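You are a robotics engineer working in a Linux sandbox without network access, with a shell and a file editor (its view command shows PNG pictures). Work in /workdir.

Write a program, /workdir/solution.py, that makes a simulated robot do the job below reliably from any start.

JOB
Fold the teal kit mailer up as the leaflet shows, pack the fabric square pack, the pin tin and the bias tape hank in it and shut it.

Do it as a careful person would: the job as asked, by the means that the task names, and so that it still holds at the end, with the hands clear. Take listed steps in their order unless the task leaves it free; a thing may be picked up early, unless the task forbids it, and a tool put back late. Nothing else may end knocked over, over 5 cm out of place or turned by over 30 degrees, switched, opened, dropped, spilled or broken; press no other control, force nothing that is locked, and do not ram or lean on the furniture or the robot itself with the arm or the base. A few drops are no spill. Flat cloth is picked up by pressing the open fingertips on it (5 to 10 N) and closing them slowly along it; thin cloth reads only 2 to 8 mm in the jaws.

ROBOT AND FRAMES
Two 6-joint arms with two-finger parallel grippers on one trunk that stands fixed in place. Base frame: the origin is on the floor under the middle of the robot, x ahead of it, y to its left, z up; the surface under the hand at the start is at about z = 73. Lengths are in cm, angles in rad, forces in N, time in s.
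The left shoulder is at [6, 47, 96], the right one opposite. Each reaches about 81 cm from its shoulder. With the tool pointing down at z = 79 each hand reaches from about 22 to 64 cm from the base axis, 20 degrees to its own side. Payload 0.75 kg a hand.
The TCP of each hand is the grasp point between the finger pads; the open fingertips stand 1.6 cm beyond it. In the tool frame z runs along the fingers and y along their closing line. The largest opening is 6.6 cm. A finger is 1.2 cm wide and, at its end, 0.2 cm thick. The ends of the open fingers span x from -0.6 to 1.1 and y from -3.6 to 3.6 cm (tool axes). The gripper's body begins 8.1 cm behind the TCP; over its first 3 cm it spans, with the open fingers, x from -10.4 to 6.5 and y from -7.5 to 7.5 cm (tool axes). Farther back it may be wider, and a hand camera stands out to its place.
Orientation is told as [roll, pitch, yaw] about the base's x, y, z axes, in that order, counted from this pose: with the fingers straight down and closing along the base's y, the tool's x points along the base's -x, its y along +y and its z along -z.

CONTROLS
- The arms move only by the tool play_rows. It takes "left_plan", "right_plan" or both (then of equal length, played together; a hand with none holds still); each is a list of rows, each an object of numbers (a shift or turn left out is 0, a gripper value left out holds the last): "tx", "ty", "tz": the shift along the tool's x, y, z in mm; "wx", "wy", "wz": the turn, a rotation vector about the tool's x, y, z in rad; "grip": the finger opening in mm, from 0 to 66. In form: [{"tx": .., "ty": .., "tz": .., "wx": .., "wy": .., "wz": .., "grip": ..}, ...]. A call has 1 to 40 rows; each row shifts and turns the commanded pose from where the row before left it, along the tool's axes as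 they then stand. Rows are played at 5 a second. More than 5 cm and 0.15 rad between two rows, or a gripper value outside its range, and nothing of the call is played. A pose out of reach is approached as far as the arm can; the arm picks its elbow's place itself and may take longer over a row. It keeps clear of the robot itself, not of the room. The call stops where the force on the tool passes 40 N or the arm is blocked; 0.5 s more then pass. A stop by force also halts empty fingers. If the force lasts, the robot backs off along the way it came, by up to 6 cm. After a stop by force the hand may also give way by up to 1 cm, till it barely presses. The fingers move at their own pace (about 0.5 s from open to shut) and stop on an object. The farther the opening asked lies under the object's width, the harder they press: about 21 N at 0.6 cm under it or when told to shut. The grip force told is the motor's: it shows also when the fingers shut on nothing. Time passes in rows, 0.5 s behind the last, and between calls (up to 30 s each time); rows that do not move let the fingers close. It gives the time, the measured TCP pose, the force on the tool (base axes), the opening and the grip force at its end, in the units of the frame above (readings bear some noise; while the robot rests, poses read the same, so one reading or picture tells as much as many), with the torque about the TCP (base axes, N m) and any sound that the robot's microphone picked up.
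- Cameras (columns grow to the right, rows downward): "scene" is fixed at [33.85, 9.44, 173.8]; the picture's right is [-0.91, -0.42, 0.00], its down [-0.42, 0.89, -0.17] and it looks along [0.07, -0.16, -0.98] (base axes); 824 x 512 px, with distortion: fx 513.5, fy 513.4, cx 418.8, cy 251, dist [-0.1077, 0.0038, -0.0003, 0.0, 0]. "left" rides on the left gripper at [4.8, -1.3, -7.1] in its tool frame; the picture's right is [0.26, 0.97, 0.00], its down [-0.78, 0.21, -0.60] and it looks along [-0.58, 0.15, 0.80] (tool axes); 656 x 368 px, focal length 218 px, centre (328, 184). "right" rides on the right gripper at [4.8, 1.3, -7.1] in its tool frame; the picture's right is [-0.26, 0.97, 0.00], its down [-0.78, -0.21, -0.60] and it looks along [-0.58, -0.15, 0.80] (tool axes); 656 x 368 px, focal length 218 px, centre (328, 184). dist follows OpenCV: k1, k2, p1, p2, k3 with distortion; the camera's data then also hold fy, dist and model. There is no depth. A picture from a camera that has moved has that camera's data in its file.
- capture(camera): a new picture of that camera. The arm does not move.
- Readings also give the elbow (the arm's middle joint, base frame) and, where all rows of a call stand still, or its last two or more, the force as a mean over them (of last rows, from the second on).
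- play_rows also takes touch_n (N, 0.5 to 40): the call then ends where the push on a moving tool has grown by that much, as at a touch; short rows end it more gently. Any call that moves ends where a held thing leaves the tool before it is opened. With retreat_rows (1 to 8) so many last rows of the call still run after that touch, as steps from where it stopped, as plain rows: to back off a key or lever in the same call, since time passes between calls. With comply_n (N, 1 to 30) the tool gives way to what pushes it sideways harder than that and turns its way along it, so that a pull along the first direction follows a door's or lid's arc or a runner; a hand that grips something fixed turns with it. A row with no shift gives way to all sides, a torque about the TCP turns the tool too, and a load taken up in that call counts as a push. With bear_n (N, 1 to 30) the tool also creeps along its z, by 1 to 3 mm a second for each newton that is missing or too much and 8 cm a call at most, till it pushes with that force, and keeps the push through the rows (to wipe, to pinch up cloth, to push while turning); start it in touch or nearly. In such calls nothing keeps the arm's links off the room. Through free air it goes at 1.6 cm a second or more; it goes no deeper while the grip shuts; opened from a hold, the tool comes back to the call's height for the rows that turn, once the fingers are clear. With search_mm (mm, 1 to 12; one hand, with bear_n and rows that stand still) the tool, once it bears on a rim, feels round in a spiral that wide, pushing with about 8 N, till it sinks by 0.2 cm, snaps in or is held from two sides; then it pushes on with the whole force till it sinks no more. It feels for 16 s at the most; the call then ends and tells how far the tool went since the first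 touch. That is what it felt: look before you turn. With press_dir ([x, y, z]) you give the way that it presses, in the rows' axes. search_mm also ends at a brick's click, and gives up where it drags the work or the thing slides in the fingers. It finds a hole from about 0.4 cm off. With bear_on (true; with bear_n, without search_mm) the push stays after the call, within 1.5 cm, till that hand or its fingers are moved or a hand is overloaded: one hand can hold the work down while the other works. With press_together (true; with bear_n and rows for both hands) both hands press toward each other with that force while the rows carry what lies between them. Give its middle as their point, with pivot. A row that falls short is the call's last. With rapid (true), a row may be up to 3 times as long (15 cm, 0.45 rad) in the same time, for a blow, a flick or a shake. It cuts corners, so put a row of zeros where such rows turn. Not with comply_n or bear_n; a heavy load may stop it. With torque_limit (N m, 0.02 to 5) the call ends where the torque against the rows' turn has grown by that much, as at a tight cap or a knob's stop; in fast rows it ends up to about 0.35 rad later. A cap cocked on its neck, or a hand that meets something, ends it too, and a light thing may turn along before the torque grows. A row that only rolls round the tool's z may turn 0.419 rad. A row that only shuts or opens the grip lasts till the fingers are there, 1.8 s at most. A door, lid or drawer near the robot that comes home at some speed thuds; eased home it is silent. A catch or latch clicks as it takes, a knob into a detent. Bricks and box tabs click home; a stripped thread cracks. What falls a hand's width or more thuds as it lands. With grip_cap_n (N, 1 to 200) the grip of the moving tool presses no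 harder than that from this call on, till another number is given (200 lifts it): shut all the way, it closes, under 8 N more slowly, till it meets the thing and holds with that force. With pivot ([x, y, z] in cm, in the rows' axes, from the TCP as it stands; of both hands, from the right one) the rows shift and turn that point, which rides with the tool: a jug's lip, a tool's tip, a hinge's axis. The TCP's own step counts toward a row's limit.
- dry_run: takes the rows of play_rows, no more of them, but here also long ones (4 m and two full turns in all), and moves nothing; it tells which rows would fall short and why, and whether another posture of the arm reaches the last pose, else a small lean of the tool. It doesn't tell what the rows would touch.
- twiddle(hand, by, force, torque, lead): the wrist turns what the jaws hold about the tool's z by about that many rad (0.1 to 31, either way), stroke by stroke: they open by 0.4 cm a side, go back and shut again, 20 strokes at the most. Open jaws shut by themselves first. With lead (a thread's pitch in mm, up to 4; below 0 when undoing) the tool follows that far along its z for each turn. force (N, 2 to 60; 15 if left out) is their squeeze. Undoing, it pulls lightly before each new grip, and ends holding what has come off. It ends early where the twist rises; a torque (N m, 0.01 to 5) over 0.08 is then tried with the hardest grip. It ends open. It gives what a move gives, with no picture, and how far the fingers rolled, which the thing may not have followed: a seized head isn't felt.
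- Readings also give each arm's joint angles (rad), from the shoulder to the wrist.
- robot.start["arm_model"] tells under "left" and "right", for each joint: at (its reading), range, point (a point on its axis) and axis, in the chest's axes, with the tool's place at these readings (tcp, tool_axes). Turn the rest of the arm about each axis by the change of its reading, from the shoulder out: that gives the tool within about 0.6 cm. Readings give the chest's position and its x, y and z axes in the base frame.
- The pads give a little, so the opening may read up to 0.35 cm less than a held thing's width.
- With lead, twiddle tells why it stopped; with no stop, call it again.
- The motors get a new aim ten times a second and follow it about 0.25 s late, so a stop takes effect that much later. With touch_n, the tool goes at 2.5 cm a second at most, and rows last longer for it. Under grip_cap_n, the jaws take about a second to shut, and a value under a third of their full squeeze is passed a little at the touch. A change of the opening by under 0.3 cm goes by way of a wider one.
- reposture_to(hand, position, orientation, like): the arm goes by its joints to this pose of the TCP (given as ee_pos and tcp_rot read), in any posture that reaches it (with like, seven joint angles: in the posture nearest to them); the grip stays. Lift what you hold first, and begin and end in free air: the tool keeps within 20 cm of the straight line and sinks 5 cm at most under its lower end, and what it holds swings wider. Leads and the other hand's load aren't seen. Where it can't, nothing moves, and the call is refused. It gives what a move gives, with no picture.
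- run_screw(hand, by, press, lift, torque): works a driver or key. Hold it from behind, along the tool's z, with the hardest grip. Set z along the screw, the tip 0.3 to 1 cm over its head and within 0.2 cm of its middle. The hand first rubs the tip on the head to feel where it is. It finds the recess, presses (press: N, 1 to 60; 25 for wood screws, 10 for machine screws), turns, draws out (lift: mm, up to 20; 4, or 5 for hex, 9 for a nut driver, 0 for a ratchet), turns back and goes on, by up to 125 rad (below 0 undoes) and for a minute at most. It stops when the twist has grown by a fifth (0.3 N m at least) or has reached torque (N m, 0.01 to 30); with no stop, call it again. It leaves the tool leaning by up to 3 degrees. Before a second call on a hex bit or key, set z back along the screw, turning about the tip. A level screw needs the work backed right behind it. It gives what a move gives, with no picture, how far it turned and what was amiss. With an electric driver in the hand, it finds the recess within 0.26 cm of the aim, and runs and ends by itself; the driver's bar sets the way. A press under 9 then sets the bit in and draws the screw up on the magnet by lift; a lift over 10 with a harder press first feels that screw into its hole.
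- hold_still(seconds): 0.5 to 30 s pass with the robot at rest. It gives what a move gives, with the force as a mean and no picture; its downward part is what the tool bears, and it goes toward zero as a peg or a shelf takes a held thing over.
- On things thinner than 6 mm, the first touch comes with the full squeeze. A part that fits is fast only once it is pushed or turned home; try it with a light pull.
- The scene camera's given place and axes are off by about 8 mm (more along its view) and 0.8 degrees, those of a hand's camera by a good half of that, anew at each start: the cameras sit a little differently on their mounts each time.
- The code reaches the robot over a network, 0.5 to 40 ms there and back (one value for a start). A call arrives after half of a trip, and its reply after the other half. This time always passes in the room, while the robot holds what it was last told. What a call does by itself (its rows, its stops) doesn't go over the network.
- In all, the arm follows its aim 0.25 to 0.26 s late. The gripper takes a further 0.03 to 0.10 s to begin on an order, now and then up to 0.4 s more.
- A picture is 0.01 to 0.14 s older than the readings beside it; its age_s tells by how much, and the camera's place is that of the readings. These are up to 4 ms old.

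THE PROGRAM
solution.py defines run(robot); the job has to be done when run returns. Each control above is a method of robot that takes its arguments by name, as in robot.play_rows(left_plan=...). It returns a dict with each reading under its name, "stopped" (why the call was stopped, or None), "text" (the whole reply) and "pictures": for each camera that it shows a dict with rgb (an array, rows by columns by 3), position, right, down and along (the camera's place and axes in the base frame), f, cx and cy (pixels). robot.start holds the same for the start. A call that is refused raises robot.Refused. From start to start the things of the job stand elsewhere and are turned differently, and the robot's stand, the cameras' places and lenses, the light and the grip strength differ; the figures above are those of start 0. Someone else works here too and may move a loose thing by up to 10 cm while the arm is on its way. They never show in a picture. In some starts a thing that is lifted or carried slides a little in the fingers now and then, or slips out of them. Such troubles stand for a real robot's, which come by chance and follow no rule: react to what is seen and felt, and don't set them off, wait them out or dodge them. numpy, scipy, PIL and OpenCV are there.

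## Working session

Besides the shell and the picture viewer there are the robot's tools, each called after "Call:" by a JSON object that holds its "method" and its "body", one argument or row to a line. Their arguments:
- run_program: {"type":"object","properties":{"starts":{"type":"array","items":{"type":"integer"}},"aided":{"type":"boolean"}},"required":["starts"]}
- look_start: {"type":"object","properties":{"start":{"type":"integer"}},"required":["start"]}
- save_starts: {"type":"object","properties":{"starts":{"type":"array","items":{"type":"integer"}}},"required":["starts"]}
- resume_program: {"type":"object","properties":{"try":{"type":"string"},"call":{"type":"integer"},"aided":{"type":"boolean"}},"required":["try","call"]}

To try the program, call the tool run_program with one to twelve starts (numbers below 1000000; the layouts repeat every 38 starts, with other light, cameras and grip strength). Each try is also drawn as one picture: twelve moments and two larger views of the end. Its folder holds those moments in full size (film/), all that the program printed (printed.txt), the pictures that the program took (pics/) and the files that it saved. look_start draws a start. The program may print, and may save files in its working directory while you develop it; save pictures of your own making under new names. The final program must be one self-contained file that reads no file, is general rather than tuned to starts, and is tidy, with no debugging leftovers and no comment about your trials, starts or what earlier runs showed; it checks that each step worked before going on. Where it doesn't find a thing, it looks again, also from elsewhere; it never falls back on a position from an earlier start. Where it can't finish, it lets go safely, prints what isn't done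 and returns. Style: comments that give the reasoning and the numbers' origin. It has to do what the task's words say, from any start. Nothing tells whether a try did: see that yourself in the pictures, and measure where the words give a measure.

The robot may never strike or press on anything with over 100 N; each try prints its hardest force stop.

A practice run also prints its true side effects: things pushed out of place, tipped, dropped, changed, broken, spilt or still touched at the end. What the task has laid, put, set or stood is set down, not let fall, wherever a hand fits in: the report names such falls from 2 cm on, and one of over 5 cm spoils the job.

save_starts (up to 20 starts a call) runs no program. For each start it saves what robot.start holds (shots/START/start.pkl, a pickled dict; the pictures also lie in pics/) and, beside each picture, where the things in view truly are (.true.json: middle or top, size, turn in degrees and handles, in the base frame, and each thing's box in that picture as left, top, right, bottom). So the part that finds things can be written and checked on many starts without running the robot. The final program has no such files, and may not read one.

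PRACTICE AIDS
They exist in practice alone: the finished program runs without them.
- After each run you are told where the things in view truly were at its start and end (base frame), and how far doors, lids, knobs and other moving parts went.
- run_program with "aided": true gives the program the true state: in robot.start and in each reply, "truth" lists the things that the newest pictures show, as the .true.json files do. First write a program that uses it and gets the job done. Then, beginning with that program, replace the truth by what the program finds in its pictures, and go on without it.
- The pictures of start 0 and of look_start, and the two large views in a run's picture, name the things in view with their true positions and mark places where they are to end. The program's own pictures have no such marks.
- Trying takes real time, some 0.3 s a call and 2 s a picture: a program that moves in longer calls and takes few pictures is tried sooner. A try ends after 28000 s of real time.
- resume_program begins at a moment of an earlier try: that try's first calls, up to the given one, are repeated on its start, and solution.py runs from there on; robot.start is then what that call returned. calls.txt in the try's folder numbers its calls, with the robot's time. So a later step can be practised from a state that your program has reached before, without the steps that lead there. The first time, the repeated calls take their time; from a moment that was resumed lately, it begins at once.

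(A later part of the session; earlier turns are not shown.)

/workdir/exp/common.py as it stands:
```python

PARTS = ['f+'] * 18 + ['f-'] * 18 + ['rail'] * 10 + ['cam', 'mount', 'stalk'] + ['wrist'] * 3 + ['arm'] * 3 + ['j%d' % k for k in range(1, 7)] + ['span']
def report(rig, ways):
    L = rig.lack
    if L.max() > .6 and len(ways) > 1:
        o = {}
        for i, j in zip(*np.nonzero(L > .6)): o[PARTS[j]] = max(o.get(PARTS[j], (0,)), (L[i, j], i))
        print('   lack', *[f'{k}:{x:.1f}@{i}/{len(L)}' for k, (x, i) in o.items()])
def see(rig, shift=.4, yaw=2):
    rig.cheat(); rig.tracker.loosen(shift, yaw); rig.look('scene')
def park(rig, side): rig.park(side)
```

```bash
cd /workdir; ls; wc -l src/*.py exp/common.py exp/e2[5-9].py; cat src/g_fold.py
```

```text
an
build.py
dev
exp
pics
runs
shots
solution.py
src
start0
tmp
  117 src/a_geom.py
  101 src/b_model.py
  257 src/c_vision.py
  103 src/d_arms.py
  120 src/e_plan.py
  123 src/f_rig.py
  279 src/g_fold.py
   15 src/w_tmp.py
   69 src/x_dev.py
   11 exp/common.py
    7 exp/e25.py
   23 exp/e26.py
   13 exp/e27.py
   11 exp/e28.py
 1249 total
# ---------------------------------------------------------------- fingers on panels

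WIDE = 6.2  # an opening that leaves the fingers room to give either way


def finger(sign, grip):
    """The end of one finger's pad; with sign 0, the middle between both."""
    return TIP + Y * sign * grip / 2


def tip_drop(axes):
    """How far the lowest corner of a fingertip, 1.2 by 0.2 cm, lies under its middle."""
    return .55 * abs(axes[2, 0]) + .2 * abs(axes[2, 1])


def rest_after(peak):
    """Where a crease comes to rest after being bent to this angle, as measured on ears and walls."""
    return max(0., .6 * (peak - 16.5))


def between(first, last, step):
    return np.linspace(first, last, 2 + int(abs(last - first) / step))


def spot(rig, name, flat, folds={}):
    """A point of a panel and the panel's axes in the mailer's frame, with some creases changed."""
    rotations, shifts = place_panels(np.zeros(3), np.eye(3), with_folds(rig.tracker.angles(), folds))
    return rotations[INDEX[name]] @ vec(*flat) + shifts[INDEX[name]], rotations[INDEX[name]]


def drawn_back(way, distance):
    return way.but(point=way.point - distance * way.axes[:, 2], push=(0, 0, 0))


def graze(rig, way, name, flat, gap=0.):
    """The waypoint whose working finger, with its tip over this point of a panel, lies against its outer face."""
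    point, axes = spot(rig, name, (*flat, 0), way.folds)
    depth = np.arange(0, 6.6, .1)[:, None]
    outline = np.vstack([np.hstack([k * (.55 + .34 * depth), sign * (.2 + .4 * depth), -depth])
                         for k in (1, -1) for sign in ((np.sign(way.at[1]), 0) if way.at[1] else (1, -1))])
    outline = outline @ way.axes.T @ axes
    over = ((outline + (*flat, 0)) @ RIM_NORMALS[INDEX[name]].T - RIM_OFFSETS[INDEX[name]]).max(1) < 0
    aside = unit(axes[:, 2] - (axes[:, 2] @ way.axes[:, 2]) * way.axes[:, 2])
    return way.but(point=point - outline[over | (np.tile(depth[:, 0], 4) == 0), 2].max() * axes[:, 2] - gap * aside)


def push_ways(rig, side, name, table, driven=None, grip=SHUT, sign=0):
    """A fingertip goes behind a panel, takes it round to a peak angle and lets it come back: two lists of waypoints.
    Each row of the table gives an angle of the driven crease, the point of the panel, and the hand's attitude."""
    driven, table = driven or name, np.array(table, float)
    start, peak = rig.tracker.angle(driven), table[-1, 0]
    rest = max(start, rest_after(peak))
    out = [(start, 1.), *((angle, 0.) for angle in between(start, peak, 12))]
    steps = [*out, *((angle, 0.) for angle in between(peak, rest, 20)[1:]), (rest, 1.)]
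    rows = [[np.interp(angle, table[:, 0], column) for column in table.T[1:]] for angle, _ in steps]
    ways = [Way((0, 0, 0), attitude(*row[2:]), grip, finger(sign, grip), folds={driven: angle}, touching=(name,))
            for (angle, _), row in zip(steps, rows)]
    for planned in (False, True):
        ways = rig.plan(side, ways, rig.spheres(OTHER[side])) if planned else ways
        ways = [graze(rig, way, name, row[:2], gap) for way, row, (_, gap) in zip(ways, rows, steps)]
    return [drawn_back(ways[0], 4), *ways[:len(out)]], [*ways[len(out):], drawn_back(ways[-1], 5)]


def bend(rig, side, out, back, seconds):
    """Card creeps: a crease that is held at its peak for a while springs back less."""
    rig.reach(side, out[0])
    for first in range(1, len(out), rig.chunk):
        rig.move(side, *out[first:first + rig.chunk], step=1.2)
    rig.take(rig.robot.hold_still(seconds=seconds))
    rig.move(side, *back, step=1.2, free=True)


def let_go(rig, side, grip=None, distance=3.):
    point, axes = rig.where(side, meant=True)
    rig.move(side, Way(point), *[Way(point, grip=grip)] * 3, Way(point - distance * axes[:, 2]), step=1.2, free=True)


def lift(rig, side, name, along, upright, width, tilt=52):
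    """Raise a panel that lies flat or nearly so. One fingertip presses just behind the crease, the other finger
    closes on the panel's cut edge, and the hand tilts about the crease. Friction takes the edge along."""
    panel, start = PANELS[INDEX[name]], rig.tracker.angle(name)
    ajar = start > 10
    setback = min(.4, (OPEN - width * cosd(start)) / 2 - .05)
    span = width * cosd(start) + setback + .15 * ajar
    # On a flat panel the outer tip must reach down to the table; an edge that is ajar stands higher on its pad.
    level = 0. if ajar else -np.degrees(CARD / span)
    point = panel.hinge + along * np.abs(panel.axis) - setback * panel.outward + (CARD / 2 + tip_drop(upright)) * Z
    inner, opening = -np.sign(upright[:, 1] @ panel.outward), min(OPEN, span + .5)
    down = Way(point, turn(panel.axis, level) @ upright, opening, finger(inner, opening))
    rig.reach(side, drawn_back(down, 2 + width * sind(start)), drawn_back(down, .8))
    rig.look(side)
    rig.move(side, drawn_back(down, .5), free=True)
    rig.move(side, down, down.but(push=-16 * Z), step=.4)
    for cap in (9, 12, 15):  # the tips' own friction may stall the jaws short of the edge
        rig.move(side, *[down.but(push=-16 * Z, grip=SHUT)] * 5, grip_cap_n=cap + 3 * ajar)
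        if rig.width(side) < span + .1:
            break
    at = finger(inner, rig.width(side))
    pivot = rig.where(side, at, meant=True)[0]
    back = rest_after(start + tilt) - start + 5
    rig.move(side, *[Way(pivot, turn(panel.axis, angle) @ upright, SHUT, at, -16 * Z)
                     for angle in (*between(level, tilt, 5), *between(tilt, back, 10))], grip_cap_n=9 + 3 * ajar)
    end = Way(pivot, grip=OPEN, at=finger(inner, OPEN), axes=turn(panel.axis, back) @ upright)
    rig.move(side, drawn_back(end, .3), drawn_back(end, .3), drawn_back(end, 5), grip_cap_n=200, free=True)


def moved_with(rig, way, pose):
    """Where a waypoint gets to, in the mailer's present frame, if it rides with the mailer to this pose."""
    origin, basis = rig.tracker.frame()
    rotation = basis.T @ turn(Z, pose[2])
    return way.but(point=basis.T @ (vec(*pose[:2], origin[2]) - origin) + rotation @ way.point, axes=rotation @ way.axes)


def carry(rig, side, pose, press):
    """Slide the mailer to a pose by a hand that has hold of it. It slips a little, so look and go on."""
    for _ in range(4):
        start = rig.tracker.pose()
        way = Way(*rig.where(side, meant=True), push=-press * Z)
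        rig.move(side, *[moved_with(rig, way, start + share * (pose - start)) for share in np.linspace(0, 1, 7)[1:]], step=1)
        rig.tracker.state[Tracker.POSE.start + np.array([0, 1, 5])] = start + .85 * (pose - start)
        rig.tracker.loosen(.3 + .15 * np.linalg.norm((pose - start)[:2]), 2 + .3 * abs(pose - start)[2])
        rig.look('scene')
        if np.all(np.abs(rig.tracker.pose() - pose) < (.5, .5, 2.5)):
            break


def drag(rig, pose):
    """The pads grip the card better than the table does, so two fingertips on the base take the blank along."""
    way = Way((0, -3, CARD), attitude(0, 0, 0), WIDE)
    rig.reach('right', drawn_back(way, 1))
    rig.move('right', way, way.but(push=-10 * Z), step=.5)
    carry(rig, 'right', vec(*pose), 10)
    let_go(rig, 'right')


def hold_down(rig, u, v, grip):
    """Two left fingertips press the blank on the table."""
    axes = attitude(90, 0, 31)
    way = Way((u, v, CARD + tip_drop(axes)), axes, grip)
    rig.reach('left', drawn_back(way, 5), drawn_back(way, 1))
    rig.move('left', way, way.but(push=-18 * Z), step=.5)


def wall_grip(side):
    s = SIDES[side]
    return Way((-5.65, 3 * s, 3.6), attitude(-90 * s, 0, 30 * s), SHUT, push=-8 * Z, folds={'front': 90}, touching=('front',))


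def hold_wall(rig, side):
    """Pinch the front wall from above. That holds the mailer down and still, and keeps the wall upright."""
    way = wall_grip(side)
    fork = way.but(point=way.point - 2.5 * cosd(rig.tracker.angle('front')) * X, grip=4., push=(0, 0, 0))
    rig.reach(side, drawn_back(fork, 5.5))
    rig.move(side, fork, *[way.but(grip=grip, push=(0, 0, 0)) for grip in (2.5, 1.2, SHUT, SHUT)], way, step=1.2)


def on_wing(rig, side, back, wing, slant, grip=SHUT, out=3.3, below=0.):
    """The hand along a wing, with the end of its rear finger so far out from the wing's crease and below its middle plane."""
    s = SIDES[side]
    point, axes = spot(rig, f'{side} wing', (16.8 + out / 2, s * (8.2 + out), CARD / 2 - below),
                       {'back': back, 'lid': 0, f'{side} wing': wing})
    return Way(point, axes @ turn(Z, -s * slant) @ attitude(180, 0, 90 * s), grip, finger(-s, grip))


def swing_lid(rig, peak, seconds):
    """The back wall has no free edge, so the right hand pinches the raised wing and takes wall and lid up as one."""
    start, wing = rig.tracker.angle('back'), rig.tracker.angle('right wing')
    way = partial(on_wing, rig, 'right', slant=10 if start < 15 else 30)

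    def carried(back):  # level with the table the hand must lean down to the wing, and past upright up to it
        return way(back, np.interp(back, (0, 70, 135), (35, 15, -5)))

    if start < 15:
        flat, wing = way(0, 35, grip=OPEN), 35
        rig.reach('right', flat.but(point=(18.5, -16, 3)))
        rig.move('right', *(flat.but(point=(18.5, v, .35)) for v in (-15, -11.6)),
                 *(way(1, wing, grip=grip, below=.25 * grip) for grip in (5, 3.5, 2, 1)), step=1)
    else:
        rig.reach('right', way(start, wing, grip=4, out=8, below=2))
        rig.move('right', *(way(start, wing, grip=grip, below=grip / 2) for grip in (4, 2)), step=1.2)
    rest = rest_after(peak) + 5
    rig.move('right', *[way(start + 1, wing)] * 3)
    rig.move('right', *map(carried, between(start + 5, peak, 7)), step=1.5)
    rig.take(rig.robot.hold_still(seconds=seconds))
    rig.move('right', *map(carried, between(peak, rest, 10)), step=2)
    rig.tracker.expect('back', rest, 6)
    let_go(rig, 'right', 4, 5)


def hold_lid(rig, side, upright=92):
    """Pinch wing and lid together and stand the back wall upright. That keeps the back ears low, under the rolls."""
    start, wing = rig.tracker.angle('back'), rig.tracker.angle(f'{side} wing')
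    way, below = partial(on_wing, rig, side, slant=22), 2.5 - 2.5 * sind(wing)
    rig.reach(side, way(start, 0, grip=5, out=8, below=below))
    rig.move(side, way(start, 0, grip=5, out=-1, below=below), way(start, 0, grip=2.5, out=-1, below=below / 2),
             *(way(back, 0, out=-1) for back in (start, start, *between(start, upright, 6))), step=1.2)
    rig.move(side, way(upright, 0, out=-1).but(push=-8 * Z))
    rig.tracker.expect('back', upright - 4, 3)


def prop_lid(rig, side, upright=95):
    """A finger behind the wing stands the back wall up. Wing and lid crease give a few degrees."""
    start, wing = rig.tracker.angle('back'), rig.tracker.angle(f'{side} wing')
    way = partial(on_wing, rig, side, wing=wing, slant=22, grip=3.5, out=1.5)
    rig.reach(side, way(start, out=8, below=1.7))
    rig.move(side, way(start, below=1.7), *(way(back, below=.15) for back in between(start, upright, 6)), step=1.2)
    rig.tracker.expect('back', 89, 3)


def front_wall_ways(rig):
    return push_ways(rig, 'right', 'front', [(35, -10.9, -2.5, 90, 0, -10), (90, -10.3, -2.5, 90, -5, -10),
                                             (154, -10.3, -2.5, 90, -18, -10)], grip=3.6, sign=1)


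def ear_ways(rig, side, wall):
    s = SIDES[side]
    if wall == 'front':
        table = [(0, -9, 13, -90, -8, 35), (70, -9, 13, -70, -5, 35), (150, -9, 13, -35, 8, 35)]
    else:
        table = [(0, 6.7, 13.1, -90, 27, 35), (50, 6.7, 13.1, -70, 18, 35), (80, 7.5, 13.1, -55, 0, 38), (135, 7.7, 13.1, -55, -22, 35)]
    return push_ways(rig, side, f'{side} {wall} ear', [(a, u, s * v, s * yaw, du, s * dv) for a, u, v, yaw, du, dv in table])


# ---------------------------------------------------------------- the rolled side walls

class Roll:
    """The side flap is a chain of three panels: outer wall, top strip and inner wall."""
    LENGTH = 5.97  # of the inner wall

    def __init__(self, rig, side):
        self.rig, self.side, self.s = rig, side, SIDES[side]
        self.names = tuple(f'{side} {part}' for part in ('outer', 'top', 'inner'))

    def way(self, angles, distance, lean, grip, sign=0, height=0., yaw=0.):
        """A fingertip at this distance along the inner wall and this height off its middle plane."""
        folds = dict(zip(self.names, angles))
        point = spot(self.rig, self.names[2], (-.4, self.s * (16.4 + distance), CARD / 2 + height), folds)[0]
        axes = turn(X, -self.s * lean) @ turn(Y, -7) @ attitude(-self.s * yaw)
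        return Way(point, axes, grip, finger(sign, grip), folds=folds, touching=self.names)

    def raise_ways(self, peak=88):
        """Pinch the inner wall and carry the outer wall up by it."""
        outer, top, inner = map(self.rig.tracker.angle, self.names)
        start, rest = max(38, outer + top + inner), rest_after(peak) + 5

        def pinched(angle, grip=SHUT, distance=3.6):
            total = max(start, np.interp(angle, (0, 50, 88), (38, 70, 92)))
            return self.way((angle, 0, total - angle), distance, 90 - total, grip)

        fork = self.way((outer, top, inner), 4, 90 - start, 3.4, self.s, -1.2)
        return ([drawn_back(fork, 4), fork, *(pinched(outer + 3, grip) for grip in (2, 1, SHUT, SHUT)),
                 *map(pinched, between(outer + 8, peak, 10))],
                [*map(pinched, between(peak, rest, 15)), *[pinched(rest, 3.)] * 2, pinched(rest, 3., 8.5)])

    def fork(self, angles, distance, lean, room=0., press=0., gap=0.):
        """One fingertip on the inner wall's back, the other finger this far behind the outer wall.
        The hand's mount is to point away from the lid, as nearly as the wrist's last joint lets it."""
        roll = np.degrees(self.rig.joints(self.side, self.way(angles, distance, lean, 0))[5])
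        way = self.way(angles, distance, lean, WIDE, self.s, yaw=min(180, 158 - self.s * roll))
        way = graze(self.rig, way, self.names[2], (-.9, self.s * (16.4 + distance)), gap)
        corners = [spot(self.rig, name, (0, self.s * v, CARD / 2), way.folds)[0]
                   for name, v in zip(self.names, (9.3, 15.65, 16.4))]
        profile = np.vstack([np.linspace(*corners[:2], 60), corners[2]]) - way.point
        along = unit(way.axes[:, 2] * [0, 1, 1])
        widths = -self.s * profile[profile @ along < 0] @ way.axes[:, 1]
        grip = widths.max(initial=0) + CARD / 2 + room
        push = spot(self.rig, self.names[2], (0, 0, 0), way.folds)[1] @ vec(0, .5 * self.s, 1) * press
        return way.but(grip=grip, at=finger(self.s, grip), push=push)

    def bend_ways(self):
        now = list(map(self.rig.tracker.angle, self.names))
        return [self.fork(*row) for row in (
            (now, 2.2, 52, 2, 0, 2), (now, 2.2, 52, 2, 0, .3), ((68, 0, 27), 2.1, 54, 2), ((87, 3, 40), 2, 56, 2, 1),
            ((90, 10, 68), 1.9, 56, 2, 2), ((90, 16, 88), 1.9, 56, 2, 4), ((90, 45, 62), 2, 56, 2, 10), ((90, 82, 25), 2, 56, 2, 14))]

    def close_ways(self):
        return [self.fork(*row) for row in (
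            ((90, 62, 42), 2.3, 42, 2, 2), ((90, 62, 45), 2.5, 24, 2, 1), ((90, 65, 50), 2.7, 12, .6, 1),
            ((90, 72, 66), 3, 6, .2, 1), ((90, 80, 82), 3.3, 0), ((90, 85, 96), 3.7, -6))]
```

```bash
cd /workdir; cat exp/e27.py; cat exp/e26.py; cat exp/common.py; cat src/x_dev.py; cat src/w_tmp.py
```

```text
def steps(rig, side, ways, n):
    for k in range(0, len(ways), n): rig.move(side, *ways[k:k + n], step=1.2)
def experiment(rig):
    R, L = 'right', 'left'; rig.cheat(); roll = Roll(rig, R)
    if not rig.arms[L].push.any(): see(rig); hold_lid(rig, L, 88); see(rig)
    ways = roll.bend_ways(); rig.plan(R, ways, rig.spheres(L)); rig.reach(R, ways[0]); rig.look(R); ways = roll.bend_ways(); steps(rig, R, ways[1:-2], 1)
    rig.move(L, on_wing(rig, L, 92, 0, 22, out=-1).but(push=-8 * Z))
    steps(rig, R, ways[-2:], 1); rig.take(rig.robot.hold_still(seconds=8))
    ways = roll.close_ways(); steps(rig, R, ways, 1)
    w = ways[-1]; w = w.but(grip=SHUT, at=TIP, point=w.point + w.axes @ (TIP - w.at))
    rig.move(R, *[w] * 4, grip_cap_n=12); rig.move(R, w.but(push=-8 * Z)); rig.move(R, w.but(push=-16 * Z))
    rig.look(R); rig.move(R, w, grip_cap_n=200)
    for g in (2, 3.5): rig.move(R, *[w.but(grip=g)] * 2)
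def lifts(rig, name, *a, goal=26, **k):
    for n in range(3):
        if rig.tracker.angle(name) > goal: break
        lift(rig, 'right', name, *a, **k); see(rig); rig.cheat()
def steps(rig, side, ways, n):
    for k in range(0, len(ways), n): rig.move(side, *ways[k:k + n], step=1.2)
def say(rig, name):
    v = rig.verbose; rig.verbose = True; see(rig); rig.cheat(); rig.verbose = v; rig.mark(name)
def experiment(rig):
    R, L = 'right', 'left'; rig.cheat(); rig.verbose = False
    lifts(rig, 'right inner', 0, attitude(), 5.97)
    hold_down(rig, -2, 6, 4.); swing_lid(rig, 78, 5)
    park(rig, R); carry(rig, L, vec(36.5, -15, 0), 14); let_go(rig, L); say(rig, 'dragged')
    hold_down(rig, 0, 15.3, WIDE); swing_lid(rig, 146, 20); say(rig, 'back')
    bend(rig, R, *front_wall_ways(rig), 20); let_go(rig, L); park(rig, L); say(rig, 'front')
    hold_wall(rig, R); say(rig, 'held')
    for wall in ('back', 'front'): bend(rig, L, *ear_ways(rig, L, wall), 8); say(rig, wall)
    let_go(rig, R, 4, 6); hold_wall(rig, L)
    for wall in ('back', 'front'): bend(rig, R, *ear_ways(rig, R, wall), 8)
    say(rig, 'ears'); rig.verbose = True; rig.chunk = 4
    roll = Roll(rig, R); out, back = roll.raise_ways(); rig.plan(R, out, rig.spheres(L)); bend(rig, R, out, back, 8); say(rig, 'raised')
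    ways = roll.roll_ways(); rig.plan(R, ways, rig.spheres(L)); rig.reach(R, drawn_back(ways[0], 3)); steps(rig, R, ways, 1)
    rig.look(R); rig.move(R, *[ways[-1].but(grip=SHUT)] * 4); rig.look(R)

PARTS = ['f+'] * 18 + ['f-'] * 18 + ['rail'] * 10 + ['cam', 'mount', 'stalk'] + ['wrist'] * 3 + ['arm'] * 3 + ['j%d' % k for k in range(1, 7)] + ['span']
def report(rig, ways):
    L = rig.lack
    if L.max() > .6 and len(ways) > 1:
        o = {}
        for i, j in zip(*np.nonzero(L > .6)): o[PARTS[j]] = max(o.get(PARTS[j], (0,)), (L[i, j], i))
        print('   lack', *[f'{k}:{x:.1f}@{i}/{len(L)}' for k, (x, i) in o.items()])
def see(rig, shift=.4, yaw=2):
    rig.cheat(); rig.tracker.loosen(shift, yaw); rig.look('scene')
def park(rig, side): rig.park(side)
# ================= development only
import pickle, base64, zlib
np.set_printoptions(precision=2, suppress=True, linewidth=200)
def abbr(n): return ''.join(w[0] for w in n.split()).upper()
class Counter:
    def __init__(s, robot): s.r = robot; s.n = 0; s.start = robot.start; s.Refused = robot.Refused; s.log = []
    def __getattr__(s, k):
        def f(**kw):
            s.n += 1; r = getattr(s.r, k)(**kw); return r
        return f
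class Dev(Rig):
    verbose = strict = True
    def __init__(s, robot):
        super().__init__(Counter(robot)); s.last_tr = {}; s.views = []; s.saved = {}
        if CHECKPOINT:
            s.robot.n, s.tracker.state, s.tracker.cov, arms, extra = pickle.loads(zlib.decompress(base64.b64decode(CHECKPOINT)))
            for h in SIDES: s.arms[h].__dict__.update(arms[h])
            s.__dict__.update(extra)
    def take(s, r):
        return super().take(r)
    def mark(s, name=''):
        if name: print('==', name, 'call', s.robot.n)
        extra = {k: v for k, v in s.__dict__.items() if k not in ('robot', 'reply', 'tracker', 'arms', 'last_tr', 'views', 'saved', 'verbose', 'lack', 'blocks')}
        s.saved[s.robot.n] = base64.b64encode(zlib.compress(pickle.dumps((s.robot.n, s.tracker.state, s.tracker.cov, {h: {k: v for k, v in a.__dict__.items() if k != 'tracker'} for h, a in s.arms.items()}, extra)))).decode()
    def dump(s):
        pickle.dump(s.saved, open('marks.pkl', 'wb')); pickle.dump(s.views, open('views.pkl', 'wb'))
    def tr(s, r, full=False):
        o = ''
        for t in r.get('truth') or []:
            n = t['name'].replace('teal kit mailer', '').strip()
            if 'now' in t:
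                n = abbr(n.replace('lid wing', 'wing').replace('outer wall', 'outer').replace('inner wall', 'inner').replace('wall top', 'top').replace(' wall', ''))
                if abs(t['now'] - s.last_tr.get(n, 0)) > 1.5 or (full and abs(t['now']) > 1.5): o += f"{n}={t['now']:.0f} "; s.last_tr[n] = t['now']
            elif n == '':
                b = vec(*t['centre'], (t['yaw'] + 270) % 360 - 180, t['tilt'])
                if full or np.abs((b - s.last_tr.get('box', 0)) * [1, 1, 1, .15, .15]).max() > .16: o += f"|{b[0]:.1f} {b[1]:.1f} {b[2] - 73.1:.1f} y{b[3]:.0f} t{b[4]:.0f}| "; s.last_tr['box'] = b
        return o
    def play(s, paths, *a, **kw):
        ok = super().play(paths, *a, **kw); r = s.reply; B = s.tracker.frame()[1]
        notes = [l[:150] for l in r['text'].split('\n') if not any(k in l for k in ('ee_pos', 'tcp_rot', 'ft_force', 'moment', 'grip_w', 'finger_f', 'joint angles', 'joints allow', 'elbow:', 'chest', 'mean force', 'stops so far')) and not l.startswith('t: ')]
        if s.verbose or notes or not ok:
            for h, w in paths.items():
                at = w[-1].at; f = lambda v, n=1: ','.join(f'{k:.{n}f}' for k in v)
                print(s.robot.n, h[0], f(s.where(h, at)[0]), 'e', f(B.T @ s.arms[h].error(at)), 'F', f(B.T @ vec(*r[h + '_ft_force']), 0), f"g{r[h + '_grip_width']:.2f}", *(['H', f(B.T @ vec(*r[OTHER[h] + '_ft_force']), 0)] if s.arms[OTHER[h]].push.any() else []), *notes, s.tr(r)); notes = []
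        s.mark()
        if not ok and s.strict: raise Unfinished('short')
        return ok
    def plan(s, *a, **k):
        w = super().plan(*a, **k); report(s, w); return w
    def view(s, cam):
        s.reply = {**s.reply, **s.robot.capture(camera=cam)}; v = View(cam, s.reply); s.views.append((s.robot.n, cam, {k: x for k, x in v.data.items() if k != 'rgb'}, {k: x for k, x in s.reply.items() if k != 'pictures'}, s.tracker.state.copy(), s.tracker.cov.astype(np.float32))); return v
    def est(s): return ' '.join(f"{abbr(p.name)}={s.tracker.angle(p.name):.0f}" + (f"~{s.tracker.doubt(p.name):.0f}" if s.tracker.doubt(p.name) > 3 else '') for p in PANELS[1:] if abs(s.tracker.angle(p.name)) > 1.5)
    def look(s, cam, *a, **kw):
        r = super().look(cam, *a, **kw)
        if s.verbose: print(s.robot.n, 'look', cam[0], r[0], f'{r[1]:.2f}', s.tracker.pose().round(1), s.est(), '/', s.tr(s.reply, True))
        s.mark(); return r
    def cheat(s):
        """hinge angles from the truth"""
        for p in PANELS[1:]:
            a = truth_angle(s, p.name)
            if a is not None and abs(a - s.tracker.angle(p.name)) > 2: s.tracker.expect(p.name, a, 2)
def run(robot):
    rig = Dev(robot)
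    try: experiment(rig)
    except Unfinished as e: print('UNFINISHED', e)
    finally: rig.dump()
def truth_angle(rig, name):
    for t in rig.reply.get('truth') or []:
        if 'now' in t and t['name'].replace('teal kit mailer', '').strip().replace('lid wing', 'wing').replace('outer wall', 'outer').replace('inner wall', 'inner').replace('wall top', 'top').replace(' wall', '') == name: return t['now']

BASE = (np.zeros(3), np.eye(3))
def calibrate(rig):
    T = rig.tracker
    v = View('scene', rig.robot.start); T.search_pose(v, np.arange(-45, 46, 3)); T.update(v)
    for h in ('right', 'left'): T.update(View(h, rig.robot.start))
    park = {h: Way((30, 40 * s if s < 0 else 30, 96), attitude(), OPEN) for h, s in SIDES.items()}
    rig.play({h: [w] for h, w in park.items()}, frame=BASE, free=True); rig.look('scene')
    c = T.frame()[0]
    for h, s in (('right', -1), ('left', 1)):
        for p, a in (((2, 12, 11), (0, 0, 35)), ((6, 10, 7), (70, 0, 10)), ((4, 14, 6), (-80, -10, 35)), ((3, 14, 6), (0, 15, 0))):
            R = attitude(a[0] * s, a[1], a[2] * s); q = c + vec(*p) * [1, s, 1]
            while joint_margin(h, q - R @ TIP, R) < .1 and np.linalg.norm((q - shoulder(h))[:2]) > 45: q = q + unit((shoulder(h) - q) * [1, 1, 0])
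            rig.travel(h, Way(q, R), frame=BASE); rig.look(h)
        rig.travel(h, park[h], frame=BASE)
```

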